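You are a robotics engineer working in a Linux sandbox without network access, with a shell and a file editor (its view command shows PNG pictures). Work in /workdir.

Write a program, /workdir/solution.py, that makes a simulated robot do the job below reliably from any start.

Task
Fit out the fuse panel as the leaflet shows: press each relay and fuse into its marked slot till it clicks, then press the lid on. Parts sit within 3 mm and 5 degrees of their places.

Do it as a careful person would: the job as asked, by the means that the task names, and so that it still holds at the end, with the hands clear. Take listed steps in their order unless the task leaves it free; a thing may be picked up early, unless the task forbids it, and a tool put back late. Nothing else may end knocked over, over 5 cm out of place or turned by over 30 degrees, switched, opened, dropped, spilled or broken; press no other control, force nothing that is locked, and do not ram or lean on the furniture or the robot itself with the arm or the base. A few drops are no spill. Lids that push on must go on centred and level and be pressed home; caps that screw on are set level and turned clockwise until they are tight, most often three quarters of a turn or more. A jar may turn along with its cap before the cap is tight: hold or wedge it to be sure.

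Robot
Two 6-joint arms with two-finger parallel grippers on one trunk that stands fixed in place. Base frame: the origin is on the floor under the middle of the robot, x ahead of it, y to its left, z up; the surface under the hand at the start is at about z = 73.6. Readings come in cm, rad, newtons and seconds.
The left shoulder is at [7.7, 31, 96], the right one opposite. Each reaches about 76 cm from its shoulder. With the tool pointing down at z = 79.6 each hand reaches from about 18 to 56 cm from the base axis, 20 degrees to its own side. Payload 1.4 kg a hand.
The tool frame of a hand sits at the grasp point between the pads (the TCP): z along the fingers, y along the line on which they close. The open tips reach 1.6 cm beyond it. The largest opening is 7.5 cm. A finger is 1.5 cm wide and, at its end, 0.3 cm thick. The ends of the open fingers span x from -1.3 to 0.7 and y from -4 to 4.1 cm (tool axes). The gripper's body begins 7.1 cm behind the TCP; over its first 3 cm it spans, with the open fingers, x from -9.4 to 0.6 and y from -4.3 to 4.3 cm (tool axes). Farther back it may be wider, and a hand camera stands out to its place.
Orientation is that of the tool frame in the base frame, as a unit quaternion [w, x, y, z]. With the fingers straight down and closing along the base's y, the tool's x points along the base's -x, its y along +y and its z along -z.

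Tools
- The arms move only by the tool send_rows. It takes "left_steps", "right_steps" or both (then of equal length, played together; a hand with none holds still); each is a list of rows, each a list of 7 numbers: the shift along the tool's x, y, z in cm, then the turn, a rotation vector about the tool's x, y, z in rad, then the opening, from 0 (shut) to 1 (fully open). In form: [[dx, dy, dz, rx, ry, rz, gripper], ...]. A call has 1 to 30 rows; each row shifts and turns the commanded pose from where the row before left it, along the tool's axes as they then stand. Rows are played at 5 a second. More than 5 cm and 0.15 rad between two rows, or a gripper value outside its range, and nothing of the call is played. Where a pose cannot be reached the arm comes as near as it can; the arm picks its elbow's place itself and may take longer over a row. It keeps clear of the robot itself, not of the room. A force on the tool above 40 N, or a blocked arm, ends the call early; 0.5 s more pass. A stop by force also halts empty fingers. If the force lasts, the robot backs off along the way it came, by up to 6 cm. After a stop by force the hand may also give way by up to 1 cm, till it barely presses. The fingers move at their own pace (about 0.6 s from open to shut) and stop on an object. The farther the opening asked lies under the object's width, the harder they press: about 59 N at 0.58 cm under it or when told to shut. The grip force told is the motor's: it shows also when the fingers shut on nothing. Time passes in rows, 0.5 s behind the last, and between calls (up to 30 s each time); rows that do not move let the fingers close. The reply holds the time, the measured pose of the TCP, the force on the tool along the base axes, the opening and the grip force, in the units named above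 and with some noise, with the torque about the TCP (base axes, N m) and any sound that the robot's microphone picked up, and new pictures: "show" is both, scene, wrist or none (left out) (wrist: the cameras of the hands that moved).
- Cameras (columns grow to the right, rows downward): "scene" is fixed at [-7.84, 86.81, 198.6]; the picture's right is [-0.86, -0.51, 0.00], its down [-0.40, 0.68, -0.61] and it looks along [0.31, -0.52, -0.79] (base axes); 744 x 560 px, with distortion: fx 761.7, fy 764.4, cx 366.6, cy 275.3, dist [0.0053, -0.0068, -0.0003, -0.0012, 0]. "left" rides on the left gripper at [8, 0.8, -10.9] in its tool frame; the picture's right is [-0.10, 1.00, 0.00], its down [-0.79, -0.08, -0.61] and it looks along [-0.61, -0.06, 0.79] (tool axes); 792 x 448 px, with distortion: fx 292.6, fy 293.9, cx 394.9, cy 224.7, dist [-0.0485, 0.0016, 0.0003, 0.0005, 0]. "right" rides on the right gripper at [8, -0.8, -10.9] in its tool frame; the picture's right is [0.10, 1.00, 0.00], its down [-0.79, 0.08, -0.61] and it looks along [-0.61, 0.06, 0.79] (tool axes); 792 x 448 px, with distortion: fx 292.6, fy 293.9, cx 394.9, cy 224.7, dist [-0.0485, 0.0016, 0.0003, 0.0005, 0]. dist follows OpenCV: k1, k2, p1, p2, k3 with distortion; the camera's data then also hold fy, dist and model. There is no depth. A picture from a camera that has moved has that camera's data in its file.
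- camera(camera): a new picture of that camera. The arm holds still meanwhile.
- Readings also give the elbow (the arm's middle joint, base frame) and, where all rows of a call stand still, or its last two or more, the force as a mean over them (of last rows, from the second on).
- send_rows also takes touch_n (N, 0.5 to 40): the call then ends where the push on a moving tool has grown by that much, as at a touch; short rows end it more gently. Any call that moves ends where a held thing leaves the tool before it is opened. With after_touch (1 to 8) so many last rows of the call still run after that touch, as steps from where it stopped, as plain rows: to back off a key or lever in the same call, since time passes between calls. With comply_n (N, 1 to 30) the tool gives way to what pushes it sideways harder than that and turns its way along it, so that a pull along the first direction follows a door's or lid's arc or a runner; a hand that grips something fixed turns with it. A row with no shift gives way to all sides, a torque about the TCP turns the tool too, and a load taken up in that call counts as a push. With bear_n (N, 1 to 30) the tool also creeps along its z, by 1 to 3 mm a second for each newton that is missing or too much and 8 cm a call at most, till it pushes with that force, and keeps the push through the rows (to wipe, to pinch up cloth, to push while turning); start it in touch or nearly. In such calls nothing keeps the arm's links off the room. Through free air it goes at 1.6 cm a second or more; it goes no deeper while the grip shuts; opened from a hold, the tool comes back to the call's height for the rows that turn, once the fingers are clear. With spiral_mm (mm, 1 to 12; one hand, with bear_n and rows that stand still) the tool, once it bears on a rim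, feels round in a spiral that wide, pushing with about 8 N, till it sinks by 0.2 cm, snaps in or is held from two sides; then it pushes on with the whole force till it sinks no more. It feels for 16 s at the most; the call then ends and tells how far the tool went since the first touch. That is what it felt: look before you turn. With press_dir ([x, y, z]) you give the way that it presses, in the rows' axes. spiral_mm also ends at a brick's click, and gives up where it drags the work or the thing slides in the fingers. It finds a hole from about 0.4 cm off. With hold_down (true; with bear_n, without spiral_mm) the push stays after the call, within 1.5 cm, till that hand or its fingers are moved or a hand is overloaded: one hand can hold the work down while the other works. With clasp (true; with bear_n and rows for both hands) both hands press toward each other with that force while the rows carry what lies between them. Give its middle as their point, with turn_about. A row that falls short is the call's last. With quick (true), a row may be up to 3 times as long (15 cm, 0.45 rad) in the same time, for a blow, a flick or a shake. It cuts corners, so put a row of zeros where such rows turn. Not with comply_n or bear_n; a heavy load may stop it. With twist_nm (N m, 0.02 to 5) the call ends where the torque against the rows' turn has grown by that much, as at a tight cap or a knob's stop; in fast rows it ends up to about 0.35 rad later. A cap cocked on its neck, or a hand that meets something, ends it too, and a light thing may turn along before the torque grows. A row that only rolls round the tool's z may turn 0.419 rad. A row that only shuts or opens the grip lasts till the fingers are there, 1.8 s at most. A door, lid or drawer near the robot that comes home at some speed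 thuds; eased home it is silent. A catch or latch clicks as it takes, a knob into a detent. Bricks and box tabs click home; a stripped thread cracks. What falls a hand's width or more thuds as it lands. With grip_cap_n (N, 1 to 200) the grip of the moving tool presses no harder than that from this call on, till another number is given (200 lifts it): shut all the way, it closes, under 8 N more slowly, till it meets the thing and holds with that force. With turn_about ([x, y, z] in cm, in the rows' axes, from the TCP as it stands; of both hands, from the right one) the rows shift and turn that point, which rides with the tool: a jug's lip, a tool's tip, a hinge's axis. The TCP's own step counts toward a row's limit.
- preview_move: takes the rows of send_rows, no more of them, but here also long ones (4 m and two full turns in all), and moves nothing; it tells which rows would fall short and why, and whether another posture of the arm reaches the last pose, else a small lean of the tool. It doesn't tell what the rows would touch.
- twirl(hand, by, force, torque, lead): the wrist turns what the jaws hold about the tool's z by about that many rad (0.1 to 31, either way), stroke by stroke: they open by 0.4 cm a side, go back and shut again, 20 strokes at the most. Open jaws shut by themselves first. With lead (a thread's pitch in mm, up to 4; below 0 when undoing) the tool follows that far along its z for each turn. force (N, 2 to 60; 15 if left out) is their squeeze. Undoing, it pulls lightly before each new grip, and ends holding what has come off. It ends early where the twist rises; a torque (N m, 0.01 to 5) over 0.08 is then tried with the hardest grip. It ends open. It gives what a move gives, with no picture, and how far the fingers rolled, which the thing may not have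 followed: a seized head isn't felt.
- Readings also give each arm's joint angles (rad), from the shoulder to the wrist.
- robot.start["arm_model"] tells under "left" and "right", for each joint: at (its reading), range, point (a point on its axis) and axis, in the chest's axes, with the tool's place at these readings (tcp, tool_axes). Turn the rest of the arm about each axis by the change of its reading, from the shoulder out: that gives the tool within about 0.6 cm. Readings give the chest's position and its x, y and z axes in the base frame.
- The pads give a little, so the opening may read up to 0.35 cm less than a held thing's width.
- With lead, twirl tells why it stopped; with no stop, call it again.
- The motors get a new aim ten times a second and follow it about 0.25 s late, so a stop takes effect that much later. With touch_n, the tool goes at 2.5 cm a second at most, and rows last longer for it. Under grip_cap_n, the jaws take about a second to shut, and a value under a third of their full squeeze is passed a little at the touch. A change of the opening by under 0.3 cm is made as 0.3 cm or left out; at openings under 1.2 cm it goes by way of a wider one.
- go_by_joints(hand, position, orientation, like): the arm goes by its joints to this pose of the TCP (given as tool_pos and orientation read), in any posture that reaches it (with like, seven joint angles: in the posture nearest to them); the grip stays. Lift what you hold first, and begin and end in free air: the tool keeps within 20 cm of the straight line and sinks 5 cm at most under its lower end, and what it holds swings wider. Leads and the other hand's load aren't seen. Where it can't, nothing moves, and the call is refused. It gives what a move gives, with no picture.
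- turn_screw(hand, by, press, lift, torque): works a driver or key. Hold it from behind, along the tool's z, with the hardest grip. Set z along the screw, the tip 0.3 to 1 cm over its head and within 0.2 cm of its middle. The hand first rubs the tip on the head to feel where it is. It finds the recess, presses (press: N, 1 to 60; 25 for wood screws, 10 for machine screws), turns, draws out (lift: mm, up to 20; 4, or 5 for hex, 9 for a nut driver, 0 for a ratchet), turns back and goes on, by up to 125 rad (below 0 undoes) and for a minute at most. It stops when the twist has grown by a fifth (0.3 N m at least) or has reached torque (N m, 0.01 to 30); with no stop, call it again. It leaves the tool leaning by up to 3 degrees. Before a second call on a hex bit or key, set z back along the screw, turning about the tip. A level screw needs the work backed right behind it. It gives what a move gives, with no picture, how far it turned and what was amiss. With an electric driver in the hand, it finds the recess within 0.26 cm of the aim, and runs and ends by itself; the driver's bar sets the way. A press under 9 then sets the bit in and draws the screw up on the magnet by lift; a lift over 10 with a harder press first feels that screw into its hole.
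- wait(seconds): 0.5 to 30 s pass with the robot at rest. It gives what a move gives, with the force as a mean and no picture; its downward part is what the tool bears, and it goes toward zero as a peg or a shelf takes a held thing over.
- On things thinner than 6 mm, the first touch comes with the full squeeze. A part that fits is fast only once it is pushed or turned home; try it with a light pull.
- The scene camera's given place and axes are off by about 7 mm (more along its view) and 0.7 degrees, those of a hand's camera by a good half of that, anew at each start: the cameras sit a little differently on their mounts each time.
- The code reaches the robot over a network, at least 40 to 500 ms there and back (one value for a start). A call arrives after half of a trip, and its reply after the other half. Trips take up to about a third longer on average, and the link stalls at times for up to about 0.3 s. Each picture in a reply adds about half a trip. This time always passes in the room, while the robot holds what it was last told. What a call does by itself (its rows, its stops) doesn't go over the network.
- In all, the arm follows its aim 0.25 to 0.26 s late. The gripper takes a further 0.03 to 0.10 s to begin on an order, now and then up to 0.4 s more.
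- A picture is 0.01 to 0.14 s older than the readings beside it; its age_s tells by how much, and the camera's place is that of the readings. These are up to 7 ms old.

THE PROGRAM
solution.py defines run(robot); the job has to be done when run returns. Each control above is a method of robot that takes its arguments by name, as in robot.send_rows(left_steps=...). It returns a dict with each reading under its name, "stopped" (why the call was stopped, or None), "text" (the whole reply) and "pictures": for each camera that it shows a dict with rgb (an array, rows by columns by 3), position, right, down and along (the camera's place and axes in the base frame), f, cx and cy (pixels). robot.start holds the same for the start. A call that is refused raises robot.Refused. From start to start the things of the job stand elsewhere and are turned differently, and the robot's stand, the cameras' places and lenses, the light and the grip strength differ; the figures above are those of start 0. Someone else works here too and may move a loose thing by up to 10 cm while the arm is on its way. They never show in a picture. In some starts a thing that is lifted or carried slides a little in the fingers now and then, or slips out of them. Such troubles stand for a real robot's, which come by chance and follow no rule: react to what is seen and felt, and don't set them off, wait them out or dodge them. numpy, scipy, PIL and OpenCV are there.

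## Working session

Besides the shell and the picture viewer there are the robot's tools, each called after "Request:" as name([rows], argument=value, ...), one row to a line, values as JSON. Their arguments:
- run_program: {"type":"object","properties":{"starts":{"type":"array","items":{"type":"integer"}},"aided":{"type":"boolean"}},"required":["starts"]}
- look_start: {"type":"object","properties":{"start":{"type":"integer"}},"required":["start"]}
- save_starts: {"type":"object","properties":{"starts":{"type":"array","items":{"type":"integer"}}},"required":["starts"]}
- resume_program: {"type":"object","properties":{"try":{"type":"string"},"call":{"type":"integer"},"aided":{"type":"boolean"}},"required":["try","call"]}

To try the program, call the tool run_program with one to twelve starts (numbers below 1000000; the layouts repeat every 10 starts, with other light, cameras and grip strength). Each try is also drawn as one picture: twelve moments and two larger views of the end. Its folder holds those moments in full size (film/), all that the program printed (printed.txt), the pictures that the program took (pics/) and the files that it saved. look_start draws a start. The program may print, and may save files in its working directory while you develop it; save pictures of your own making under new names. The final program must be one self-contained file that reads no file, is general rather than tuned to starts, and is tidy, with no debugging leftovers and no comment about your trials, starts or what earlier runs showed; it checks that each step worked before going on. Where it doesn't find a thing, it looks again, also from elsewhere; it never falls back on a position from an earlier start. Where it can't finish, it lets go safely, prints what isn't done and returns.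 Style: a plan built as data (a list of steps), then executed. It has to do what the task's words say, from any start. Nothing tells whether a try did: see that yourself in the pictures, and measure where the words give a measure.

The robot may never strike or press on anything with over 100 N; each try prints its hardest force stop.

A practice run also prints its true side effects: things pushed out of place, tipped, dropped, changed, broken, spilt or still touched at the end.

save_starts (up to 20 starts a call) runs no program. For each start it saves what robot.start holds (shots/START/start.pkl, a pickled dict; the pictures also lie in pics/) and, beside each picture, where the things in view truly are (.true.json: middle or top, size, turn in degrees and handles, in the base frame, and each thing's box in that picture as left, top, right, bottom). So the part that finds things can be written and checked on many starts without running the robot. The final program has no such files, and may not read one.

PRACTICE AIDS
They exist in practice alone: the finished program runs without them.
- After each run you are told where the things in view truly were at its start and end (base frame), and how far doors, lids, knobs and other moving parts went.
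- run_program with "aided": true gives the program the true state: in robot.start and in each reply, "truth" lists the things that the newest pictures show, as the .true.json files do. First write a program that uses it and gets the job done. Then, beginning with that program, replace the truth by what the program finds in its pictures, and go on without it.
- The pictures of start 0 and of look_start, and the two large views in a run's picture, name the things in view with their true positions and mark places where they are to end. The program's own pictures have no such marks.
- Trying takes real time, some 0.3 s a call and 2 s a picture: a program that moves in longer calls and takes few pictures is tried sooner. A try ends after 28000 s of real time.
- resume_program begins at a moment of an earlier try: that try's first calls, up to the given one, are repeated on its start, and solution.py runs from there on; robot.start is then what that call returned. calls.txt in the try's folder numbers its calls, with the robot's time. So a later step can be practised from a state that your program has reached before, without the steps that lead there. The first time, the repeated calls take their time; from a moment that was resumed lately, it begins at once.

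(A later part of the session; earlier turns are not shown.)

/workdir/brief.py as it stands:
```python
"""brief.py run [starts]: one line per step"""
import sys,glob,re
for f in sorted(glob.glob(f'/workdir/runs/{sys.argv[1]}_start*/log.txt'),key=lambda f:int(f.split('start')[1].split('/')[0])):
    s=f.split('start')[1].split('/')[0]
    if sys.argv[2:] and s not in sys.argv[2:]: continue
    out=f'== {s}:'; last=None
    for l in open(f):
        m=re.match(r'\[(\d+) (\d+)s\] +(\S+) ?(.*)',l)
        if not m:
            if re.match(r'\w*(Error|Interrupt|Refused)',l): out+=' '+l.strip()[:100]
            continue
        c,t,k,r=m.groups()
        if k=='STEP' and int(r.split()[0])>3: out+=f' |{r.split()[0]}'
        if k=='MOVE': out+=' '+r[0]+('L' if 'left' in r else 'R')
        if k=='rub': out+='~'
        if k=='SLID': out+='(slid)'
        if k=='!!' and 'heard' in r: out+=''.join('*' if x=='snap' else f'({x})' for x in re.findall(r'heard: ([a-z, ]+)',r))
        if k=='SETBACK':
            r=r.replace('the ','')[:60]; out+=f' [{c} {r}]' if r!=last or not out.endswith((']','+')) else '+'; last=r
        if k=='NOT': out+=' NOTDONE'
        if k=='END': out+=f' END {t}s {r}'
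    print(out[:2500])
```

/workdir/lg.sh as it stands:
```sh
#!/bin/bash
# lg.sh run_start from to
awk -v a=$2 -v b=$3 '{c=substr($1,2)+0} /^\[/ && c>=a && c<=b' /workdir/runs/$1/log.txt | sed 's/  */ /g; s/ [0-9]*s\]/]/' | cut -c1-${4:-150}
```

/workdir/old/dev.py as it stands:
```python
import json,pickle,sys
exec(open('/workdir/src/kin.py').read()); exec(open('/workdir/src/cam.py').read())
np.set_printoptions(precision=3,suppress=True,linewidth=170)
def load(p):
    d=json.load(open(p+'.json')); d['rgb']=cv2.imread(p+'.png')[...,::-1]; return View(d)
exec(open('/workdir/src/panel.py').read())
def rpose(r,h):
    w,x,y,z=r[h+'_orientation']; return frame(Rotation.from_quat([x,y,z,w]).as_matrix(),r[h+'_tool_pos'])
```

Request:
run_program(starts=[12,57,8,22,15,79,16,43])

```text
start 12: the program ran to its end; ended at 4506 s after 1504 calls; force stops 0; side effects: none; picture: runs/033_start12/film.png
truly, at the start (base frame, cm): relay middle [45.0, -19.6, 76.4], turned -12.0 degrees; relay middle [63.4, -12.4, 76.6], turned -88.0 degrees; relay middle [46.3, -29.2, 76.4], turned -85.0 degrees; relay middle [50.6, 3.6, 76.4], turned 49.0 degrees; relay middle [47.3, -3.3, 76.4], turned -63.0 degrees; maxi fuse middle [82.2, -4.0, 75.4], turned -4.0 degrees; maxi fuse middle [69.7, 19.4, 75.4], turned 167.0 degrees; maxi fuse middle [85.7, 32.3, 75.4], turned -97.0 degrees; maxi fuse middle [76.1, 27.5, 75.4], turned 154.0 degrees; maxi fuse middle [52.7, 11.6, 75.4], turned 102.0 degrees; maxi fuse middle [41.7, 10.3, 75.4], turned 3.0 degrees; maxi fuse middle [78.4, 14.1, 75.4], turned -16.0 degrees; maxi fuse middle [56.0, 19.4, 75.4], turned 96.0 degrees; maxi fuse middle [76.0, 22.1, 75.4], turned 175.0 degrees; maxi fuse middle [41.9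, 44.1, 75.4], turned -27.0 degrees; fuse panel lid middle [79.0, -29.8, 78.5], turned 96.0 degrees
truly, at the end (base frame, cm): relay middle [70.4, 11.4, 79.8], turned -88.0 degrees; relay middle [70.5, 7.0, 79.7], turned 92.0 degrees; relay middle [70.6, 2.6, 79.9], turned 92.0 degrees; relay middle [70.8, -1.8, 79.8], turned 92.0 degrees; relay middle [70.9, -6.2, 79.8], turned 92.0 degrees; maxi fuse middle [82.2, -4.0, 75.4], turned -4.0 degrees; maxi fuse middle [66.4, -2.0, 79.5], turned 92.0 degrees; maxi fuse middle [85.7, 32.3, 75.4], turned -97.0 degrees; maxi fuse middle [66.1, 6.9, 79.5], turned 92.0 degrees; maxi fuse middle [65.9, 11.3, 79.5], turned 92.0 degrees; maxi fuse middle [61.6, 11.2, 79.5], turned 92.0 degrees; maxi fuse middle [78.4, 14.1, 75.4], turned -16.0 degrees; maxi fuse middle [61.7, 6.8, 79.5], turned 92.0 degrees; maxi fuse middle [66.2, 2.5, 79.5], turned 92.0 degrees; maxi fuse middle [41.9, 44.1, 75.4], turned -27.0 degrees; fuse panel lid middle [78.2, -30.7, 78.5], turned 100.0 degrees
olution.py", line 2190, in note
    if os.path.exists('/workdir/STOP') or r['clock'] > s.start['clock'] + float(OPT.get('cap', 2400)) or len(SETBACKS) > int(OPT.get('setbacks', 20)): raise KeyboardInterrupt
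                                                                                                                                                       ^^^^^^^^^^^^^^^^^^^^^^^
KeyboardInterrupt

start 57: the program ran to its end; ended at 2046 s after 809 calls; force stops 1, the hardest at 75 N; side effects: none; picture: runs/033_start57/film.png
truly, at the start (base frame, cm): relay middle [54.0, -10.2, 76.1], turned 97.0 degrees; relay middle [49.1, -32.9, 76.1], turned 173.0 degrees; relay middle [47.4, -24.4, 76.1], turned 0.0 degrees; relay middle [62.6, -45.4, 76.1], turned -142.0 degrees; relay middle [53.9, 4.0, 76.1], turned -126.0 degrees; maxi fuse middle [53.4, 16.8, 75.2], turned 148.0 degrees; maxi fuse middle [53.3, 46.3, 75.2], turned -29.0 degrees; maxi fuse middle [74.5, 41.3, 75.2], turned 107.0 degrees; maxi fuse middle [41.1, 18.3, 75.2], turned 20.0 degrees; maxi fuse middle [54.6, -2.1, 75.2], turned 26.0 degrees; maxi fuse middle [69.9, 21.4, 75.2], turned 74.0 degrees; maxi fuse middle [51.0, 27.2, 75.2], turned 117.0 degrees; maxi fuse middle [69.6, 47.4, 75.2], turned 157.0 degrees; maxi fuse middle [78.3, 11.8, 75.2], turned 62.0 degrees; maxi fuse middle [42.4, 12.7, 75.2], turned 58.0 degrees; fuse panel lid middle [79.2, -31.8, 78.2], turned -67.0 degrees
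truly, at the end (base frame, cm): relay middle [69.9, 10.9, 79.5], turned -81.0 degrees; relay middle [70.6, 6.6, 79.5], turned 99.0 degrees; relay middle [71.3, 2.2, 79.5], turned 99.0 degrees; relay middle [72.7, -6.5, 79.6], turned 99.0 degrees; relay middle [72.0, -2.1, 79.6], turned 99.0 degrees; maxi fuse middle [68.3, -7.2, 79.3], turned 99.0 degrees; maxi fuse middle [67.6, -2.8, 79.3], turned 99.0 degrees; maxi fuse middle [67.0, 1.5, 79.3], turned 99.0 degrees; maxi fuse middle [66.3, 5.9, 79.3], turned 99.0 degrees; maxi fuse middle [65.6, 10.3, 79.3], turned 99.0 degrees; fuse panel lid middle [66.9, 1.5, 81.1], turned -81.0 degrees

start 8: the program ran to its end; ended at 2339 s after 889 calls; force stops 1, the hardest at 40 N; side effects: none; picture: runs/033_start8/film.png
truly, at the start (base frame, cm): relay middle [62.7, -17.9, 75.9], turned -46.0 degrees; relay middle [46.4, -2.4, 75.9], turned -97.0 degrees; relay middle [68.1, -50.8, 75.9], turned -10.0 degrees; relay middle [54.6, -14.8, 75.9], turned -18.0 degrees; relay middle [49.4, -28.7, 75.9], turned -71.0 degrees; maxi fuse middle [86.5, 23.8, 75.0], turned 17.0 degrees; maxi fuse middle [47.9, -14.7, 75.0], turned 95.0 degrees; maxi fuse middle [82.5, 30.7, 75.0], turned 43.0 degrees; maxi fuse middle [76.0, 16.6, 75.0], turned -124.0 degrees; maxi fuse middle [56.0, 20.8, 75.0], turned -104.0 degrees; maxi fuse middle [80.7, 7.3, 75.0], turned -125.0 degrees; maxi fuse middle [65.0, 13.4, 75.2], turned 44.0 degrees; maxi fuse middle [55.9, 6.5, 75.0], turned -18.0 degrees; maxi fuse middle [86.6, 15.2, 75.0], turned 180.0 degrees; maxi fuse middle [43.3, 18.9, 75.0], turned -21.0 degrees; fuse panel lid middle [73.3, -30.6, 78.0], turned 87.0 degrees
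truly, at the end (base frame, cm): relay middle [71.8, 7.0, 79.3], turned 88.0 degrees; relay middle [71.6, 2.6, 79.4], turned 88.0 degrees; relay middle [71.5, -1.8, 79.3], turned 88.0 degrees; relay middle [71.3, -6.2, 79.3], turned 88.0 degrees; relay middle [71.1, -10.6, 79.3], turned -92.0 degrees; maxi fuse middle [66.7, -10.5, 79.1], turned 88.0 degrees; maxi fuse middle [66.9, -6.0, 79.1], turned 88.0 degrees; maxi fuse middle [62.5, -5.9, 79.1], turned 88.0 degrees; maxi fuse middle [67.2, 2.8, 79.1], turned 88.0 degrees; maxi fuse middle [67.4, 7.2, 79.1], turned 88.0 degrees; maxi fuse middle [80.7, 7.3, 75.0], turned -125.0 degrees; maxi fuse middle [62.8, 2.9, 79.1], turned 88.0 degrees; maxi fuse middle [62.7, -1.5, 79.1], turned 88.0 degrees; maxi fuse middle [67.1, -1.7, 79.1], turned 88.0 degrees; maxi fuse middle [63.0, 7.3, 79.1], turned 88.0 degrees; fuse panel lid middle [41.8, 0.1, 78.0], turned -111.0 degrees
Not done: fit 20 A into slot 5 of row 3 (it is out of sight or reach).
Not done: press the lid on (an earlier step is not done).

start 22: the program ran to its end; ended at 1539 s after 573 calls; force stops 0; side effects: none; picture: runs/033_start22/film.png
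truly, at the start (base frame, cm): relay middle [30.0, -20.1, 75.5], turned -12.0 degrees; relay middle [48.4, -12.9, 75.8], turned -88.0 degrees; relay middle [31.3, -29.7, 75.5], turned -85.0 degrees; relay middle [35.7, 3.1, 75.5], turned 49.0 degrees; relay middle [32.3, -3.8, 75.5], turned -63.0 degrees; maxi fuse middle [67.2, -4.5, 74.5], turned -4.0 degrees; maxi fuse middle [54.7, 18.9, 74.5], turned 167.0 degrees; maxi fuse middle [70.7, 31.7, 74.5], turned -97.0 degrees; maxi fuse middle [61.2, 27.0, 74.5], turned 154.0 degrees; maxi fuse middle [37.7, 11.1, 74.5], turned 102.0 degrees; maxi fuse middle [26.7, 9.8, 74.5], turned 3.0 degrees; maxi fuse middle [63.4, 13.6, 74.5], turned -16.0 degrees; maxi fuse middle [41.0, 19.0, 74.5], turned 96.0 degrees; maxi fuse middle [61.0, 21.6, 74.5], turned 175.0 degrees; maxi fuse middle [27.0, 43.6, 74.5], turned -27.0 degrees; fuse panel lid middle [64.0, -30.3, 77.6], turned 96.0 degrees
truly, at the end (base frame, cm): relay middle [55.4, 10.9, 78.9], turned 92.0 degrees; relay middle [55.5, 6.5, 78.9], turned 92.0 degrees; relay middle [55.6, 2.1, 78.9], turned -88.0 degrees; relay middle [55.8, -2.3, 78.9], turned -88.0 degrees; relay middle [55.9, -6.7, 78.9], turned 92.0 degrees; maxi fuse middle [51.5, -6.9, 78.6], turned 92.0 degrees; maxi fuse middle [51.1, 6.4, 78.6], turned 92.0 degrees; maxi fuse middle [47.0, -2.6, 78.6], turned 92.0 degrees; maxi fuse middle [51.4, -2.4, 78.7], turned 92.0 degrees; maxi fuse middle [51.0, 10.8, 78.6], turned 92.0 degrees; maxi fuse middle [46.6, 10.7, 78.7], turned 92.0 degrees; maxi fuse middle [46.8, 1.8, 78.6], turned 92.0 degrees; maxi fuse middle [46.7, 6.3, 78.7], turned 92.0 degrees; maxi fuse middle [51.2, 1.9, 78.7], turned 92.0 degrees; maxi fuse middle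 [47.1, -6.9, 78.7], turned 92.0 degrees; fuse panel lid middle [51.2, 2.0, 80.4], turned 92.0 degrees

start 15: the program ran to its end; ended at 4505 s after 1623 calls; force stops 2, the hardest at 40 N; side effects: none; picture: runs/033_start15/film.png
truly, at the start (base frame, cm): relay middle [53.9, -40.4, 75.8], turned -41.0 degrees; relay middle [40.8, 9.8, 75.8], turned 137.0 degrees; relay middle [31.8, -2.9, 75.8], turned -51.0 degrees; relay middle [67.6, -1.8, 75.8], turned 171.0 degrees; relay middle [47.8, -3.7, 76.1], turned -91.0 degrees; maxi fuse middle [43.2, 16.0, 74.9], turned -68.0 degrees; maxi fuse middle [40.2, -1.4, 74.9], turned 126.0 degrees; maxi fuse middle [42.2, 24.1, 74.9], turned -174.0 degrees; maxi fuse middle [66.9, 27.6, 74.9], turned 17.0 degrees; maxi fuse middle [62.3, 33.4, 74.9], turned 71.0 degrees; maxi fuse middle [37.0, 36.6, 74.9], turned 51.0 degrees; maxi fuse middle [56.0, 27.0, 74.9], turned 61.0 degrees; maxi fuse middle [66.4, 19.7, 74.9], turned -5.0 degrees; maxi fuse middle [73.7, 42.6, 74.9], turned -104.0 degrees; maxi fuse middle [63.7, 42.9, 74.9], turned -44.0 degrees; fuse panel lid middle [59.1, -17.9, 77.9], turned -89.0 degrees
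truly, at the end (base frame, cm): relay middle [59.9, 15.4, 79.2], turned 89.0 degrees; relay middle [42.5, 43.6, 76.4], turned 61.0 degrees; relay middle [59.8, 10.9, 79.3], turned -91.0 degrees; relay middle [35.8, -11.8, 76.4], turned -41.0 degrees; relay middle [59.7, 6.6, 79.2], turned -91.0 degrees; maxi fuse middle [43.2, 16.0, 74.9], turned -68.0 degrees; maxi fuse middle [40.2, -1.4, 74.9], turned 126.0 degrees; maxi fuse middle [42.2, 24.1, 74.9], turned -174.0 degrees; maxi fuse middle [62.4, 27.8, 74.9], turned 40.0 degrees; maxi fuse middle [62.3, 33.4, 74.9], turned 71.0 degrees; maxi fuse middle [37.0, 36.6, 74.9], turned 51.0 degrees; maxi fuse middle [56.0, 27.0, 74.9], turned 61.0 degrees; maxi fuse middle [66.2, 24.3, 74.9], turned 43.0 degrees; maxi fuse middle [64.7, 52.0, 74.9], turned -103.0 degrees; maxi fuse middle [63.7, 42.9, 74.9], turned -44.0 degrees; fuse panel lid middle [59.1, -17.9, 77.9], turned -89.0 degrees
olution.py", line 2190, in note
    if os.path.exists('/workdir/STOP') or r['clock'] > s.start['clock'] + float(OPT.get('cap', 2400)) or len(SETBACKS) > int(OPT.get('setbacks', 20)): raise KeyboardInterrupt
                                                                                                                                                       ^^^^^^^^^^^^^^^^^^^^^^^
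KeyboardInterrupt

start 79: the program ran to its end; ended at 1799 s after 774 calls; force stops 0; side effects: none; picture: runs/033_start79/film.png
truly, at the start (base frame, cm): relay middle [0.6, -55.1, 76.3], turned -19.0 degrees; relay middle [44.0, -58.4, 76.3], turned 91.0 degrees; relay middle [17.8, -73.7, 76.3], turned -32.0 degrees; relay middle [49.3, -51.5, 76.3], turned -53.0 degrees; relay middle [17.8, -45.5, 76.3], turned -30.0 degrees; maxi fuse middle [24.4, -26.9, 75.4], turned 83.0 degrees; maxi fuse middle [51.6, -43.9, 75.4], turned 146.0 degrees; maxi fuse middle [62.5, -29.0, 75.4], turned -125.0 degrees; maxi fuse middle [30.7, -23.9, 75.4], turned 54.0 degrees; maxi fuse middle [22.8, -36.0, 75.4], turned -100.0 degrees; maxi fuse middle [36.2, -18.6, 75.4], turned 108.0 degrees; maxi fuse middle [45.1, -8.0, 75.4], turned 115.0 degrees; maxi fuse middle [64.1, -17.2, 75.4], turned -26.0 degrees; maxi fuse middle [57.6, -39.4, 75.4], turned 23.0 degrees; maxi fuse middle [30.6, -31.1, 75.4], turned -6.0 degrees; fuse panel lid middle [30.3, -86.6, 78.4], turned 173.0 degrees
truly, at the end (base frame, cm): relay middle [42.5, -43.2, 79.7], turned 56.0 degrees; relay middle [35.2, -54.2, 79.7], turned -124.0 degrees; relay middle [37.6, -50.5, 79.7], turned -124.0 degrees; maxi fuse middle [41.3, -37.0, 79.5], turned 56.0 degrees; maxi fuse middle [34.0, -48.0, 79.4], turned 56.0 degrees; maxi fuse middle [30.3, -45.6, 79.4], turned 56.0 degrees; maxi fuse middle [38.8, -40.7, 79.4], turned 56.0 degrees; maxi fuse middle [31.5, -51.7, 79.4], turned 56.0 degrees; maxi fuse middle [32.7, -41.9, 79.4], turned 56.0 degrees; maxi fuse middle [35.2, -38.3, 79.4], turned 56.0 degrees; maxi fuse middle [36.4, -44.3, 79.4], turned 56.0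 degrees; maxi fuse middle [37.7, -34.6, 79.4], turned 56.0 degrees; fuse panel lid middle [36.4, -44.4, 81.2], turned -124.0 degrees; relay stand middle [13.5, -65.1, 75.8], turned -124.0 degrees

start 16: the program ran to its end; ended at 1493 s after 577 calls; force stops 0; side effects: none; picture: runs/033_start16/film.png
truly, at the start (base frame, cm): relay middle [32.7, -15.8, 75.7], turned -131.0 degrees; relay middle [32.5, -25.9, 75.7], turned 110.0 degrees; relay middle [37.5, -4.2, 75.7], turned 7.0 degrees; relay middle [31.9, -34.0, 75.7], turned 160.0 degrees; relay middle [43.3, -36.3, 75.7], turned -1.0 degrees; maxi fuse middle [40.1, 17.9, 74.7], turned -8.0 degrees; maxi fuse middle [40.8, 26.1, 74.7], turned 18.0 degrees; maxi fuse middle [60.6, 59.3, 74.7], turned -10.0 degrees; maxi fuse middle [70.5, 17.1, 74.7], turned 34.0 degrees; maxi fuse middle [75.1, 31.5, 74.7], turned 132.0 degrees; maxi fuse middle [64.6, 27.5, 74.7], turned 91.0 degrees; maxi fuse middle [63.3, 1.4, 74.7], turned 101.0 degrees; maxi fuse middle [66.4, 33.6, 74.7], turned 96.0 degrees; maxi fuse middle [49.4, 53.6, 74.7], turned -117.0 degrees; maxi fuse middle [50.8, 27.7, 74.7], turned 79.0 degrees; fuse panel lid middle [65.4, -21.1, 77.8], turned -5.0 degrees
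truly, at the end (base frame, cm): relay middle [59.9, 17.5, 79.2], turned -97.0 degrees; relay middle [59.4, 13.1, 79.1], turned -97.0 degrees; relay middle [58.8, 8.8, 79.1], turned -97.0 degrees; relay middle [57.6, 0.0, 79.1], turned -97.0 degrees; relay middle [58.2, 4.4, 79.1], turned -97.0 degrees; maxi fuse middle [55.5, 18.0, 78.8], turned 83.0 degrees; maxi fuse middle [55.0, 13.7, 78.8], turned 83.0 degrees; maxi fuse middle [49.5, 5.5, 78.8], turned 83.0 degrees; maxi fuse middle [53.8, 4.9, 78.8], turned 83.0 degrees; maxi fuse middle [53.3, 0.6, 78.8], turned 83.0 degrees; maxi fuse middle [51.2, 18.6, 78.8], turned 83.0 degrees; maxi fuse middle [50.1, 9.9, 78.8], turned 83.0 degrees; maxi fuse middle [50.6, 14.3, 78.8], turned 83.0 degrees; maxi fuse middle [54.4, 9.3, 78.8], turned 83.0 degrees; maxi fuse middle [48.9, 1.2, 78.8], turned 83.0 degrees; fuse panel lid middle [54.4, 9.3, 80.6], turned 82.0 degrees

start 43: the program ran to its end; ended at 1634 s after 606 calls; force stops 0; side effects: none; picture: runs/033_start43/film.png
truly, at the start (base frame, cm): relay middle [66.7, -20.9, 75.6], turned -143.0 degrees; relay middle [27.5, -27.6, 75.6], turned -157.0 degrees; relay middle [26.6, -35.1, 75.6], turned -144.0 degrees; relay middle [33.9, -6.6, 75.6], turned -27.0 degrees; relay middle [56.1, -23.5, 75.7], turned -131.0 degrees; maxi fuse middle [42.3, 10.1, 74.6], turned 100.0 degrees; maxi fuse middle [66.8, 42.2, 74.6], turned 94.0 degrees; maxi fuse middle [42.3, 41.8, 74.6], turned -22.0 degrees; maxi fuse middle [75.4, 19.6, 74.6], turned -88.0 degrees; maxi fuse middle [63.2, 34.0, 74.6], turned 82.0 degrees; maxi fuse middle [33.0, 19.4, 74.6], turned -12.0 degrees; maxi fuse middle [68.3, 16.4, 74.6], turned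 -10.0 degrees; maxi fuse middle [49.0, 12.3, 74.6], turned -142.0 degrees; maxi fuse middle [70.7, -8.6, 74.6], turned 99.0 degrees; maxi fuse middle [71.1, 6.6, 74.6], turned -64.0 degrees; fuse panel lid middle [60.6, -39.7, 77.7], turned -96.0 degrees
truly, at the end (base frame, cm): relay middle [58.9, -7.7, 79.0], turned -100.0 degrees; relay middle [58.1, -12.0, 79.0], turned -100.0 degrees; relay middle [57.4, -16.3, 79.0], turned -100.0 degrees; maxi fuse middle [54.5, -6.9, 78.7], turned 80.0 degrees; maxi fuse middle [53.8, -11.2, 78.7], turned 80.0 degrees; maxi fuse middle [53.0, -15.6, 78.7], turned 80.0 degrees; maxi fuse middle [50.2, -6.2, 78.7], turned 80.0 degrees; maxi fuse middle [49.4, -10.4, 78.7], turned 80.0 degrees; maxi fuse middle [48.7, -14.8, 78.7], turned 80.0 degrees; fuse panel lid middle [54.5, -6.9, 80.5], turned -100.0 degrees; relay stand middle [42.0, -35.1, 75.1], turned -100.0 degrees
```

```bash
cd /workdir && python3 brief.py 033 && grep -h calib runs/033_*/log.txt | cut -c1-170
```

```text
== 8: |4 cR dL [60 30 A is not where it was] dL [75 30 A is not where it was] dL dL dR dR dR dR dR dR dR cL |5 cL cL fL~* |6 cL cL fL~* [271 left arm stopped: stopped in row 3 (left hand): arm was bloc] |7 cR cR(slid) fR~* |8 cR cR fR~* |9 cR fR~* |10 cL fL~* |11 cR fL~* |12 cR cR cR rL(slid) dL dL fL~* |13 cR fR~* |14 rL dL dL dL cL fR~* |15 fL~* |16 cL fL~* |17 cR fR~* |18 rL dL [782 left arm stopped: stopped in row 18 (left hand): force on to] dL [786 50 A is not where it was] dL dL dL dL dL dL cL fR~* |19 cR [888 it is out of sight or reach] NOTDONE |19 [888 it is out of sight or reach] NOTDONE |21 END 2339s real 2570 cpu 285 MB 364
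== 12: |4 dL [54 40 A is not where it was] dL [68 40 A is not where it was] dL dL dL dL [114 50 A is not where it was] dL dL dL [147 50 A is not where it was] dL [154 40 A is not where it was] dL [170 40 A is not where it was] dL dL dR dR dR dR [228 lid is not where it was] dR dR dR dR dR dR dR dR dR dR dR dR dR dR dR [384 lid is not where it was] dR dR dR dR dR dR dR dR dR dR dR dR dR dR dR dR dR dR dR dR dR dR dR dR dR dR dR dR [689 lid is not where it was] |5 cR fL~* |6 dR [734 FAN is not where it was] cR cL fL~* |7 cR cR fL~* [833 left arm stopped: stopped in row 3 (left hand): arm was bloc] |8 cR cR fR~* [879 right arm stopped: stopped in row 3 (right hand): arm was bl] |9 cR cR fR~* |10 cL fL~* |11 cL fL~* |12 cL fL~* |13 cL fR~* |14 dR dR dR dR dR dR dR dR dR [1137 lid is not where it was] dR dR dR dR dR dR dR dR [1219 lid is not where it was] dR dR dR [1252 lid is not where it was] NOTDONE |15 cR fL~* |16 cL fL~* |17 dR dR dR dR dR dR dR dR dR dR dR dR dR dR dR dR dR dR KeyboardInterrupt END 4506s real 4535 cpu 629 MB 373
== 15: |4 dL [68 left arm stopped: stopped in row 9 (left hand): force on too] dL dL [92 30 A is not where it was] dR [107 PUMP is not where it was] dR dR dL |5 cL fL~ pL [186 left arm stopped: stopped in row 3 (left hand): arm was bloc] [190 FAN does not click] pL [206 FAN does not click] cL fL~ pL [253 left arm stopped: stopped in row 3 (left hand): arm was bloc] [257 FAN does not click] pL [268 left arm stopped: stopped in row 3 (left hand): arm was bloc] [272 FAN does not click] cL [279 fingers missed FAN] cR fL~~~~ [337 FAN does not go in] pL(slid) fL~~~~ [378 FAN does not go in] pL(slid) cL fL~~~~ [426 FAN does not go in] pL fL~~~~ [469 FAN does not go in] pL(slid) fL(slid) fL~~~~ [521 FAN does not go in] pL cL fL~~~~ [576 FAN does not go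 in] pL cL [595 FAN does not go in] NOTDONE |6 fL(slid) fL~~~~ [638 FAN does not go in] pL(slid) fL~* cL cL fL~~~~ [726 FAN does not go in] pL(slid) fL~~~~ [766 FAN does not go in] pL fL~~~~ [803 FAN does not go in] pL fL~~~~ [843 FAN does not go in] pL fL~~~~ [881 FAN does not go in] pL cL fL~~ [925 left arm stopped: stopped in row 10 (left hand): force on to] pL(slid) fL(slid) fL~~~~ [975 FAN does not go in] pL cL fL~~~~ [1026 FAN does not go in] pL(slid) fL~~~~ [1065 FAN does not go in] pL(slid) fL~~~~ [1102 FAN does not go in] pL(slid) fL~~~~ [1142 FAN does not go in] pL fL~~~~ [1179 FAN does not go in] pL(slid) fL(slid) fL~~~~ [1233 FAN does not go in] pL(slid) fL~~~~ [1270 FAN does not go in]+ NOTDONE |7 pL(slid) cL cL fL(slid) fL~ pL [1361 left arm stopped: stopped in row 3 (left hand): arm was bloc] [1365 MAIN does not click] pL [1375 left arm stopped: stopped in row 3 (left hand): arm was bloc] [1379 MAIN does not click] cL fL~ pL [1422 left arm stopped: stopped in row 3 (left hand): arm was bloc] [1426 MAIN does not click] pL [1436 left arm stopped: stopped in row 3 (left hand): arm was bloc] [1440 MAIN does not click] cL fL [1459 MAIN is not where it was] cR fR~* |8 cL cR fL(slid) fL~* |9 cR cR fL~~~~ [1615 PUMP does not go in] pL KeyboardInterrupt END 4505s real 5542 cpu 369 MB 376
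== 16: |4 dL [43 20 A is not where it was] dL [57 20 A is not where it was] dR [65 30 A is not where it was] dR dL dL |5 cL fL~* |6 cR cR fL~* |7 cL fL~* |8 cR fL~* |9 cR fL~* |10 fL~* |11 cL fL~* |12 fL~* |13 cL fL~* |14 cL fL~* |15 cL fL~* |16 cL fL~* |17 cR fL~* |18 fL~* |19 cL fL~* |20 fR~* |21 END 1493s real 1664 cpu 123 MB 360
== 22: |4 dL dL dR [72 60 A is not where it was] dR |5 cR fL~~* |6 cR fL~* |7 fR~* |8 fR~* |9 cR fR~* |10 cR fL~* |11 cL fL~* |12 cL fR~* |13 cL [333 something keeps fingers from 40 A] cL fL~* |14 cR fR~* |15 fL~* |16 cL fL~* |17 cL fR~* |18 cL fR~* |19 cL fL~* |20 fR~* |21 END 1539s real 1711 cpu 119 MB 366
== 43: |4 dL dL dR [64 FAN is not where it was] cR dL dL dR dL dL |5 cR fL(slid) fL~* |6 cR fR~* |7 fR~* |8 cR fR~* |9 cR fR~* |10 cL fL~* |11 cL fR~* |12 fL~* |13 cL fR~* |14 cL fR~* |15 fL~* |16 cL fL~* |17 cL fR~* |18 cR fL~* |19 cL fR~* |20 fR~* |21 END 1634s real 1825 cpu 138 MB 364
== 57: |4 dL [48 30 A is not where it was] dL cL dR [83 right arm stopped: stopped in row 14 (right hand): force on ] dR dR dR dR [120 lid is not where it was] dR dR dR cR rL dL |5 cR fL~* |6 cR cR cR cR fL~* |7 cL cR cR cL fL~* |8 cL cR fR~* [422 right arm stopped: stopped in row 3 (right hand): arm was bl] |9 cR cR cR fR~* [479 right arm stopped: stopped in row 3 (right hand): arm was bl] |10 cR fL~* |11 cL fL~* |12 cL fR~* |13 cL fR~* |14 cL fR~~* |15 fR~* |16 cL fL~* |17 cL fR~* |18 cL fR~* |19 cL fR~* |20 fL~* |21 END 2046s real 2277 cpu 222 MB 365
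== 79: |4 cR cR |5 fR~* |6 cR(slid) fR(slid) fR~* |7 cR fR~* |8 fR~* |9 cR fR~* |10 fR~ [237 right arm stopped: out of reach] pR* |11 cR fR~ [279 right arm stopped: out of reach] pR* |12 cR fR~ [319 right arm stopped: out of reach] pR* |13 cR fR~ [359 right arm stopped: out of reach] pR* |14 fR(pop)~* cR fR~ [424 right arm stopped: out of reach] pR* |15 cR fR~ [465 right arm stopped: out of reach] pR* |16 cR fR~ [505 right arm stopped: out of reach] pR* |17 fR(pop)~* cR fR~ [568 right arm stopped: out of reach] pR* |18 fR(pop)~* cR fR~ [632 right arm stopped: out of reach] pR* |19 fR(pop)~* cR fR~ [695 right arm stopped: out of reach] pR* |20 fR(slid) fR(slid) fR~ [757 right arm stopped: out of reach] pR* |21 END 1799s real 2078 cpu 111 MB 352
[6 17s] calib [2, 2] [66.11  3.01 79.41] [2.13] rms [0.08 0.07 0.05 0.09 0.08 0.04]
[18 62s] calib [6, 4] [66.29  2.64 78.99] [1.77] rms [0.07 0.08 0.06 0.08 0.07 0.08]
[39 132s] calib [15, 13] [66.34  2.5  79.01] [1.79] rms [0.04 0.06 0.05 0.06 0.08 0.07]
[6 19s] calib [3, 2] [55.6  11.28 78.29] [-1.1] rms [0.03 0.03 0.03 0.05 0.06 0.08]
[17 76s] calib [7, 4] [55.63 11.14 78.45] [-1.28] rms [0.05 0.04 0.05 0.07 0.12 0.09]
[37 150s] calib [16, 13] [55.48 10.99 78.59] [-1.22] rms [0.07 0.06 0.06 0.09 0.12 0.09]
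[44 209s] calib [16, 13] [55.48 10.99 78.59] [-1.22] rms [0.07 0.06 0.06 0.09 0.12 0.09]
[52 247s] calib [17, 13] [55.51 10.99 78.61] [-1.37] rms [0.07 0.06 0.06 0.09 0.13 0.09]
[4 11s] calib [1, 2] [54.86  9.24 78.42] [-8.11] rms [0.   0.01 0.01 0.03 0.04 0.06]
[15 57s] calib [5, 3] [54.52  9.19 78.4 ] [-7.49] rms [0.03 0.02 0.04 0.07 0.13 0.07]
[37 137s] calib [14, 12] [54.34  9.3  78.49] [-7.38] rms [0.04 0.04 0.03 0.06 0.08 0.07]
[6 18s] calib [3, 2] [51.19  2.36 78.16] [1.7] rms [0.02 0.04 0.03 0.03 0.05 0.02]
[18 77s] calib [5, 4] [51.2   2.2  78.27] [1.8] rms [0.02 0.01 0.04 0.07 0.06 0.04]
[39 160s] calib [14, 13] [51.32  1.92 78.37] [1.58] rms [0.04 0.04 0.04 0.07 0.09 0.07]
[6 18s] calib [2, 3] [54.49 -6.71 78.43] [-9.9] rms [0.01 0.01 0.03 0.04 0.06 0.02]
[17 71s] calib [3, 5] [54.54 -6.72 78.43] [-9.88] rms [0.02 0.02 0.04 0.05 0.07 0.05]
[37 143s] calib [12, 15] [54.55 -6.92 78.35] [-10.28] rms [0.03 0.05 0.04 0.06 0.07 0.09]
[6 17s] calib [2, 2] [67.16  1.32 78.58] [8.67] rms [0.07 0.03 0.06 0.04 0.21 0.07]
[18 64s] calib [4, 4] [67.12  1.37 78.68] [8.8] rms [0.06 0.03 0.05 0.03 0.16 0.05]
[38 132s] calib [14, 13] [66.95  1.53 78.85] [8.99] rms [0.05 0.05 0.04 0.06 0.12 0.07]
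[4 13s] calib [2, 0] [ 36.54 -44.89  78.8 ] [-33.48] rms [0.03 0.03 0.02 0.14 0.04 0.3 ]
[16 63s] calib [5, 3] [ 36.32 -44.45  78.82] [-33.87] rms [0.03 0.04 0.02 0.09 0.11 0.13]
[35 129s] calib [14, 12] [ 36.45 -44.49  78.88] [-33.8] rms [0.03 0.05 0.04 0.07 0.11 0.09]
[5 14s] calib [3, 1] [67.2  -1.69 78.6 ] [-2.41] rms [0.02 0.02 0.01 0.05 0.08 0.05]
[17 65s] calib [5, 2] [67.17 -1.75 78.58] [-2.18] rms [0.02 0.03 0.02 0.06 0.08 0.13]
[37 129s] calib [14, 11] [67.15 -1.62 78.71] [-2.08] rms [0.06 0.07 0.05 0.07 0.05 0.08]
```

```bash
cd /workdir && ./lg.sh 033_start15 37 130 190
```

```text
[37] calib [16, 13] [55.48 10.99 78.59] [-1.22] rms [0.07 0.06 0.06 0.09 0.12 0.09]
[37] STEP 3 find the parts
[37] spot stand [0.88 1.8 0.02] [54.53 41.03 75.49] 0
[37] spot stand [0.75 1.61 0.02] [ 47.35 -18.35 75.49] 0
[37] spot lid [0.79 1.35 0.03] [ 58.91 -17.96 77.09] 0
[37] spot 20 A [0.91 2.49 0.55] [37.44 36.2 75.04] 0
[37] spot 30 A [0.9 2.31 0.48] [56.49 26.69 75.04] 0
[37] spot 30 A [0.85 2.07 0.34] [66.38 19.07 75.04] 0
[37] spot 50 A [0.88 2.45 0.57] [42.14 24.64 75.04] 0
[37] spot 20 A [0.82 2.1 0.21] [63.13 42.47 75.04] 0
[37] spot 60 A [0.91 2.43 0.56] [42.71 15.7 75.04] 0
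[37] spot 40 A [0.89 2.47 0.57] [40.76 -1.1 75.04] 0
[37] spot 50 A [0.72 1.4 0.07] [73.01 42.8 75.04] 0
[37] spot 40 A [0.88 2.25 0.38] [67.03 27.04 75.04] 0
[37] spot 60 A [0.83 2.03 0.3 ] [62.88 33.24 75.04] 0
[37] spot FAN [0.84 1.65 0.01] [ 53.38 -39.97 75.99] 0
[37] spot FAN [0.83 2.22 0.46] [31.59 -2.55 75.99] 0
[37] spot MAIN [0.61 0.84 0.02] [ 25.1 -51.31 75.99] 0
[37] spot MAIN [0.61 0.89 0.02] [ 17.12 -51.64 75.99] 0
[37] spot MAIN [0.6 0.92 0. ] [ 20.89 -50.65 75.99] 0
[37] spot PUMP [0.87 1.92 0.34] [48.25 -4.45 75.99] 0
[37] spot PUMP [0.85 2.01 0.41] [68.12 -1.88 75.99] 0
[44] calib [16, 13] [55.48 10.99 78.59] [-1.22] rms [0.07 0.06 0.06 0.09 0.12 0.09]
[44] spot MAIN [0.63 0.74 0.02] [18.64 63.12 75.99] 0
[44] spot MAIN [0.66 0.77 0.01] [18.71 60.44 75.99] 0
[44] spot MAIN [0.61 0.91 0.01] [ 17.1 -51.35 75.99] 0
[52] calib [17, 13] [55.51 10.99 78.61] [-1.37] rms [0.07 0.06 0.06 0.09 0.13 0.09]
[52] spot MAIN [0.6 0.85 0.05] [ 16.84 -49.91 76.01] 0
[52] spot MAIN [0.6 0.85 0.07] [ 16.13 -47.02 76.01] 0
[52] spot MAIN [0.6 0.71 0.05] [18.98 62.59 76.01] 0
[52] STEP 4 bring the parts within reach
[55] spot 50 A [0.8 1.62 0.18] [73.22 42.57 75.06] 0
[55] spot 50 A [0.65 0.85 0.01] [70.86 42.71 76.06] 1
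[55] spot 50 A [0.5 0.78 0.01] [70.73 41.39 76.06] 1
[55] spot 50 A [0.36 0.55 0.01] [71.12 44.06 76.06] 1
[55] spot 50 A [0.6 0.88 0. ] [73.08 42.53 75.66] 2
[55] spot 50 A [0.6 0.89 0. ] [73.08 42.57 75.66] 2
[55] spot 50 A [0.6 0.84 0. ] [72.66 42.58 75.66] 2
[59] spot FAN [0.9 2.07 0.23] [ 53.36 -40.1 76.01] 0
[59] spot FAN [0.9 1.87 0.06] [ 53.36 -40.1 76.01] 1
[59] spot FAN [0.87 1.78 0. ] [ 53.41 -40.11 75.91] 2
[59] spot FAN [0.72 1.17 0. ] [ 52.94 -39.99 77.11] 3
[59] spot FAN [0.35 0.68 0. ] [ 45.77 -29.16 77.11] 3
[59] MOVE drag 40 A left 9.1 lean 37 37 [67.03 27.04 75.04] [62.53 27.04 75.04] rest 0
[62] snap 61 [-0. 0.01 0.17 -0.94 0.07 -0.04] 0.69
[65] settled [ 0.04 -0.02 -0.03 -0.02 0.21 -0.13]
[67] !! stopped in row 9 (left hand): the force on the tool passed its limit at 40 N (the readings are from after the stop); the commanded pose is now the measured one ['stopped in row 9 (le
[68] SETBACK the left arm stopped: stopped in row 9 (left hand): the force on the tool passed its limit at 40 N (the readings are from after the stop); the commanded pose is now the measured
[70] MOVE drag 40 A left 9.6 lean 37 37 X [67.07 26.87 75.04] [62.57 26.87 75.04] rest 0
[72] snap 71 [ 0.01 0. -0.04 0.92 0.04 -0.03] 0.69
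[75] settled [-0.1 -0.01 -0.06 0.04 -0.07 0.15]
[81] snap 81 [ 0.01 -0.73 -0.13 -2.31 0.01 0.01] 0.82
[81] MOVE drag 30 A left 11.1 lean 37 37 [66.38 19.07 75.04] [66.38 23.57 75.04] rest 0
[83] snap 82 [ 0. -0.01 0.15 -4.7 0.03 -0. ] 0.39
[83] snap 82 [-0. -0.28 -0.38 8.11 0.01 -0. ] 0.22
[86] settled [ 0.24 -0.01 0.14 0.07 0.26 -0.16]
[92] snap 92 [ 0. -0.36 0.34 18.9 0. 0.01] 0.23
[92] snap 92 [ -0. 0.02 -0.33 -22.55 -0. -0.01] 0.43
[92] SETBACK the 30 A is not where it was
[97] spot 30 A [0.86 2.04 0.5 ] [66.69 23.83 75.06] 0
[97] spot 30 A [0.57 0.78 0.01] [64.74 23.28 76.06] 1
[97] spot 30 A [0.45 0.66 0. ] [65.92 24.54 76.06] 1
[97] spot 30 A [0.4 0.86 0. ] [55.52 24.91 76.06] 1
[97] spot 30 A [0.58 0.68 0. ] [65.88 23.83 75.66] 2
[97] spot 30 A [0.38 0.61 0. ] [65.74 24.74 75.66] 2
[97] MOVE drag PUMP right 16.7 lean 20 20 [68.12 -1.88 75.99] [ 71.75 -15.41 75.99] rest 0
[100] snap 99 [ 0.17 -0. 0.06 0. 0.84 -0.06] 0.79
[101] settled [ 0.04 0.05 0. 0.05 -0.21 0. ]
[107] snap 107 [-0.5 -0. 0.16 -0. 11.91 0. ] 0.06
[107] SETBACK the PUMP is not where it was
[112] spot PUMP [0.84 1.75 0.21] [ 70.69 -11.65 76.01] 0
[112] spot PUMP [0.84 1.76 0.22] [ 70.69 -11.65 76.01] 1
[112] spot PUMP [0.84 1.57 0. ] [ 70.83 -11.57 75.91] 2
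[112] spot PUMP [0.65 0.77 0. ] [ 69.54 -11.55 77.11] 3
[112] MOVE drag PUMP right 16.7 lean 17 17 [ 70.69 -11.65 76.01] [ 70.69 -25.65 76.01] rest 0
[114] snap 113 [-0.05 -0. -0.09 0.07 0.62 0.02] 0.66
[115] settled [ 0.02 -0.03 -0.06 -0.05 0.3 0.17]
[121] snap 121 [ 0.47 -0. 0.52 0.06 0.64 0.05] 0.67
[121] MOVE drag PUMP right 9.0 lean 17 17 [ 70.82 -25.62 76.01] [ 67.2 -39.14 76.01] rest 0
[123] snap 122 [-0.07 -0. -0.09 0.06 -0.6 0.02] 0.65
[124] settled [ 0.14 0. -0.07 -0.2 0.17 0.18]
[130] snap 130 [ 0.73 -0. 0.48 0.06 1.41 0.06] 0.58
[130] MOVE drag 50 A left 8.4 lean 25 25 X [73.22 42.57 75.06] [63.32 52.47 75.06] rest 0
```

```bash
cd /workdir && cat dev.py && ls runs/033_start15 runs/033_start15/pics | head -60
```

```text
import os
os.environ['OMP_NUM_THREADS']=os.environ['OPENBLAS_NUM_THREADS']='1'
import json,pickle,sys,glob,time
from copy import copy
for f in sorted(glob.glob('/workdir/src/[0-9]*.py')): exec(compile(open(f).read(),f,'exec'))
np.set_printoptions(precision=2,suppress=True,linewidth=200)
def picture(p):
    d=json.load(open(p+'.json')); d['rgb']=cv2.imread(p+'.png')[...,::-1]; return d
class Fake:
    def __init__(s,start): s.start=start
def shot(n): return Fake(pickle.load(open(f'/workdir/shots/{n}/start.pkl','rb')))
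def tile(ims,cols,out='/workdir/v/m.png'):
    h=max(i.shape[0] for i in ims);w=max(i.shape[1] for i in ims)
    M=np.zeros(((len(ims)+cols-1)//cols*h,cols*w,3),np.uint8)
    for k,i in enumerate(ims): M[k//cols*h:k//cols*h+i.shape[0],k%cols*w:k%cols*w+i.shape[1]]=np.clip(i if i.ndim==3 else i[...,None],0,255)
    cv2.imwrite(out,M[...,::-1])
def load(run, cls=None):
    """Rebuilds the observer and all views of a run."""
    d=pickle.load(open(f'/workdir/runs/{run}/log.pkl','rb'))
    o=(cls or Observer)(Fake(d['start'])); o.d=d; o.run=run
    fs=sorted((f for f in glob.glob(f'/workdir/runs/{run}/pics/*.png') if 'scene' not in f),key=lambda f:(int(f.split('/')[-1].split('_')[0]),f))
    k=-1;last=None
    for rec in d['views']:
        if (rec['call'],rec['arm'])!=last:
            k+=1;last=rec['call'],rec['arm']
            pos=(d['calls'][rec['call']-1][1] if rec['call'] else d['start'])[rec['arm']+'_tool_pos']
            def ok(f):
                j=json.load(open(f[:-4]+'.json')); return rec['arm'] in f and length((camera_pose(j)@inverse(o.arms[rec['arm']=='right'].nominal_mount))[:3,3]-pos)<.1
            while k<len(fs) and not ok(fs[k]): k+=1
        rec['file']=fs[k][:-4] if k<len(fs) else None
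    return o
def view(o,rec,own=True):
    a=o.arms[rec['arm']=='right']; a.trail=rec['trail']; a.width=rec['width']
    if own and len(rec['errors'])==len(USUAL_ERRORS): a.adopt(rec['errors'])
    v=View(picture(rec['file']),a); v.call=rec['call']; v.rec=rec
    return v
def truth(o,upto=None):
    T={}
    for r in [o.d['start']]+[c[1] for c in o.d['calls'][:upto]]:
        for t in r.get('truth',[]): T[(t['name'],*t['centre'])]=t
    return list(T.values())
def calibrated(run,cls=None):
    G,E=pickle.load(open('/workdir/v/calib.pkl','rb'))[run]
    o=load(run,cls)
    for a,e in zip(o.arms,E): a.adopt(e)
    o.views=[view(o,r,False) for r in o.d['views']]
    o.panel=Thing('panel',PANEL,G); o.bench.things.append(o.panel); o.bench.level=G[2,3]-4; o.bench.chart(o.views)
    return o
def draw(v,things,im=None,sc=1):
    im=cv2.resize(v.rgb,None,fx=sc,fy=sc,interpolation=cv2.INTER_CUBIC) if im is None else im
    for t in things:
        for box in apply(t.pose,t.shape.corners):
            if apply(inverse(v.pose),box)[:,2].min()<2: continue
            p=(v.project(box)+.5)*sc-.5
            for i in range(8):
                for b in (1,2,4):
                    if not i&b: cv2.line(im,tuple((p[i]*16).astype(int).tolist()),tuple((p[i|b]*16).astype(int).tolist()),(255,0,255),1,cv2.LINE_AA,4)
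    return im
def true_pose(t):
    y=np.radians(t['yaw']); c=np.array(t['centre'],float)
    if t['name']=='maxi fuse': y+=np.pi/2
    if t['name'] in('maxi fuse','relay'): c-=.6*heading(y)
    return c,y
def stocked(run,cls=None):
    o=calibrated(run,cls); S=[PANEL,FUSE,RELAY,LID,*STANDS]
    o.bench.things=[o.panel]+[Thing(k,[s for s in S if np.allclose(s.half,b[0,1],atol=.15)][0],p) for k,b,p in pickle.load(open('/workdir/v/stock.pkl','rb'))[run][1:]]
    o.bench.chart(o.views); return o
def crop(v,t,size=160,cm=7,lines=True):
    c=v.project(t.place); r=cm/2*v.lens[0,0]/apply(inverse(v.pose),t.place)[2]; sc=size/2/r
    w=copy(v); A=np.array([[sc,0,size/2-sc*c[0]],[0,sc,size/2-sc*c[1]],[0,0,1]]); w.lens=A@v.lens; w.rgb=cv2.warpAffine(v.rgb,A[:2],(size,size),flags=cv2.INTER_CUBIC)
    return draw(w,[t] if lines else [])
def state(path):
    """A Worker saved by a dev run."""
    import re
    S=re.search(r'start(\d+)|cache/(\d+)',path); S=S.group(1) or S.group(2)
    N=dict(PANEL=PANEL,FUSE=FUSE,RELAY=RELAY,LID=LID,S0=STANDS[0],S1=STANDS[1],robot=ROBOT)
    class L(pickle.Unpickler):
        def persistent_load(s,k): return PanelPrint(LEAFLET) if k=='marks' else N[k] if k in N else globals()[k]
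    return L(open(glob.glob(path)[0],'rb')).load()[1]
def surveyed(run):
    """The Worker after take_stock, with the survey's views."""
    W=state(f'runs/{run}/state4_*.pkl'); n=int(glob.glob(f'runs/{run}/state4_*.pkl')[0].split('_')[-1][:-4])
    o=load(run); o.arms=W.arms; W.o=o
    W.views=[view(o,r,False) for r in o.d['views'] if r['call']<=n]
    return W
def save(W,path):
    N=dict(PANEL=PANEL,FUSE=FUSE,RELAY=RELAY,LID=LID,S0=STANDS[0],S1=STANDS[1],robot=W.robot)
    class Sv(pickle.Pickler):
        def persistent_id(s,o):
            if o is ROBOT: return 'robot'
            if isinstance(o,PanelPrint): return 'marks'
            if isinstance(o,Shape): return next((k for k,v in N.items() if v is o),None)
            if isinstance(o,type) and o.__module__==Arm.__module__: return o.__name__
    Sv(open(path,'wb')).dump((4,W))
ROBOT=Fake(None)
runs/033_start15:
calls.txt
film
film.png
log.pkl
log.txt
pics
printed.txt
solution.py
state4_52.pkl
state5_140.pkl
state6_595.pkl
state7_1270.pkl
state8_1496.pkl
state9_1557.pkl

runs/033_start15/pics:
000_left.json
000_left.png
000_right.json
000_right.png
000_scene.json
000_scene.png
001_left.json
001_left.png
002_left.json
002_left.png
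004_left.json
004_left.png
005_right.json
005_right.png
007_right.json
007_right.png
008_right.json
008_right.png
012_left.json
012_left.png
013_left.json
013_left.png
015_left.json
015_left.png
016_left.json
016_left.png
018_left.json
018_left.png
021_right.json
021_right.png
022_right.json
022_right.png
024_right.json
024_right.png
026_right.json
026_right.png
030_right.json
030_right.png
031_right.json
031_right.png
033_right.json
033_right.png
034_right.json
```

```bash
cd /workdir && cat calls.py; python3 calls.py 033_start57 78 85 | cut -c1-250; ./lg.sh 033_start57 74 86 260; python3 calls.py 033_start15 62 69 | cut -c1-250;  python3 calls.py 033_start8 778 784 | cut -c1-250; ./lg.sh 033_start8 774 784 260
```

```text
"""calls.py run from to"""
from dev import *
d=pickle.load(open(f'/workdir/runs/{sys.argv[1]}/log.pkl','rb'))
for c in range(int(sys.argv[2]),int(sys.argv[3])+1):
    kw,r=d['calls'][c-1]; n=kw.get('hand') or ('left' if 'left_steps' in kw else 'right'); p=np.array(r[n+'_tool_pos'])
    T=[t for t in r.get('truth',[]) if t['name'] in('relay','maxi fuse','fuse panel lid')]
    t=min(T,key=lambda t:length(t['centre']-p),default=None)
    print(c,n[0],len(kw.get(n+'_steps',[])),p,r[n+'_wrist_force'],r[n+'_width'],r[n+'_grip_force'],t and (t['centre'],t['yaw'],t['tilt']))
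78 r 0 [ 70.7  -26.21  83.9 ] [6.7, 0.7, -0.9] 0.0 45.7 None
79 r 6 [ 70.65 -26.07  80.58] [-3.1, -0.3, 1.4] 0.0 45.2 None
80 r 4 [ 70.72 -25.91  80.81] [0.1, -0.2, -1.2] 0.0 45.0 None
81 r 4 [ 70.2  -26.    80.03] [6.3, 0.9, 5.3] 0.0 45.0 None
82 r 14 [ 67.41 -21.63  76.35] [-1.2, -0.1, 0.3] 0.0 0.0 None
83 r 0 [ 67.36 -21.67  76.33] [0.0, -0.2, 0.4] 0.0 0.0 None
84 r 1 [ 67.35 -21.66  76.33] [-1.3, -0.6, 0.1] 0.0 0.1 None
85 r 6 [ 67.26 -21.82  81.13] [0.5, 0.0, -1.5] 0.0 0.0 None
[75] MOVE drag lid right 16.3 lean 25 25 X [ 78.84 -31.68 77.35] [ 78.09 -28.87 77.35] rest 0
[78] snap 77 [-0.03 -0.38 -0. 0.01 0.01 -0.06] 0.60
[80] settled [-0.05 0.15 0.07 -0.39 0.01 0.22]
[82] !! stopped in row 14 (right hand): the force on the tool passed its limit at 75 N (the readings are from after the stop); the commanded pose is now the measured one ['stopped in row 14 (right hand): the force on the tool passed its limit at 75 N (the read
[83] SETBACK the right arm stopped: stopped in row 14 (right hand): the force on the tool passed its limit at 75 N (the readings are from after the stop); the commanded pose is now the measured one
[85] MOVE drag lid right 16.3 lean 25 25 X [ 78.96 -32.05 77.35] [ 78.21 -29.23 77.35] rest 0
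62 l 0 [67.72 27.22 79.81] [7.1, 0.7, 0.8] 1.21 0.0 None
63 l 6 [67.59 26.69 76.85] [2.6, 0.0, 0.2] 1.21 0.1 None
64 l 3 [67.54 26.49 76.81] [0.2, 1.2, 0.1] 1.21 0.1 None
65 l 4 [67.67 26.52 77.23] [0.2, 0.3, -1.3] 1.21 0.0 None
66 l 4 [67.22 26.59 76.64] [15.6, 0.9, 1.8] 1.21 0.0 None
67 l 30 [67.53 26.69 76.89] [-1.9, -0.1, -1.1] 1.21 0.2 None
68 l 0 [67.41 26.83 76.86] [-12.9, 0.2, 0.6] 1.21 0.0 None
69 l 1 [67.42 26.72 76.86] [-3.6, 0.0, -0.3] 1.21 0.2 None
778 l 6 [73.11 25.57 77.63] [-8.4, 0.4, 1.7] 0.0 34.9 None
779 l 3 [73.24 25.58 77.79] [3.6, -0.4, -1.6] 0.0 35.3 None
780 l 4 [72.99 25.58 77.27] [10.8, -0.8, 0.2] 0.0 35.4 None
781 l 27 [72.84 18.72 76.88] [1.9, -0.4, 0.3] 0.0 0.0 None
782 l 0 [72.93 18.89 76.95] [13.8, -3.2, -3.3] 0.0 0.1 None
783 l 1 [72.87 18.75 76.88] [3.4, 0.3, -0.9] 0.0 0.1 None
784 l 6 [72.86 18.84 81.58] [-0.8, -0.1, -1.5] 0.0 0.1 None
[775] spot 50 A [0.9 1.86 0.23] [73.98 25.62 75.16] 0
[775] spot 50 A [0.51 0.73 0. ] [72.11 25.75 76.16] 1
[775] spot 50 A [0.35 0.63 0.07] [73.23 26.33 76.16] 1
[775] spot 50 A [0.62 0.88 0. ] [72.77 26.3 75.76] 2
[775] spot 50 A [0.5 0.81 0. ] [72.97 25.23 75.76] 2
[775] MOVE drag 50 A left 16.0 lean 20 20 [73.98 25.62 75.16] [73.98 15.62 75.16] rest 0
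[777] snap 776 [-0. 0.01 0.01 -0.37 0.05 0. ] 0.51
[777] snap 776 [-0. -0.29 0.34 5.31 0.01 0.01] 0.43
[779] settled [ 0.09 -0.13 0.02 0.11 -0.11 -0.07]
[781] !! stopped in row 18 (left hand): the force on the tool passed its limit at 40 N (the readings are from after the stop); the commanded pose is now the measured one ['stopped in row 18 (left hand): the force on the tool passed its limit at 40 N (the readi
[782] SETBACK the left arm stopped: stopped in row 18 (left hand): the force on the tool passed its limit at 40 N (the readings are from after the stop); the commanded pose is now the measured one
[784] MOVE drag 50 A left 16.3 lean 20 20 X [73.98 25.6 75.16] [73.98 18.6 75.16] rest 0
```

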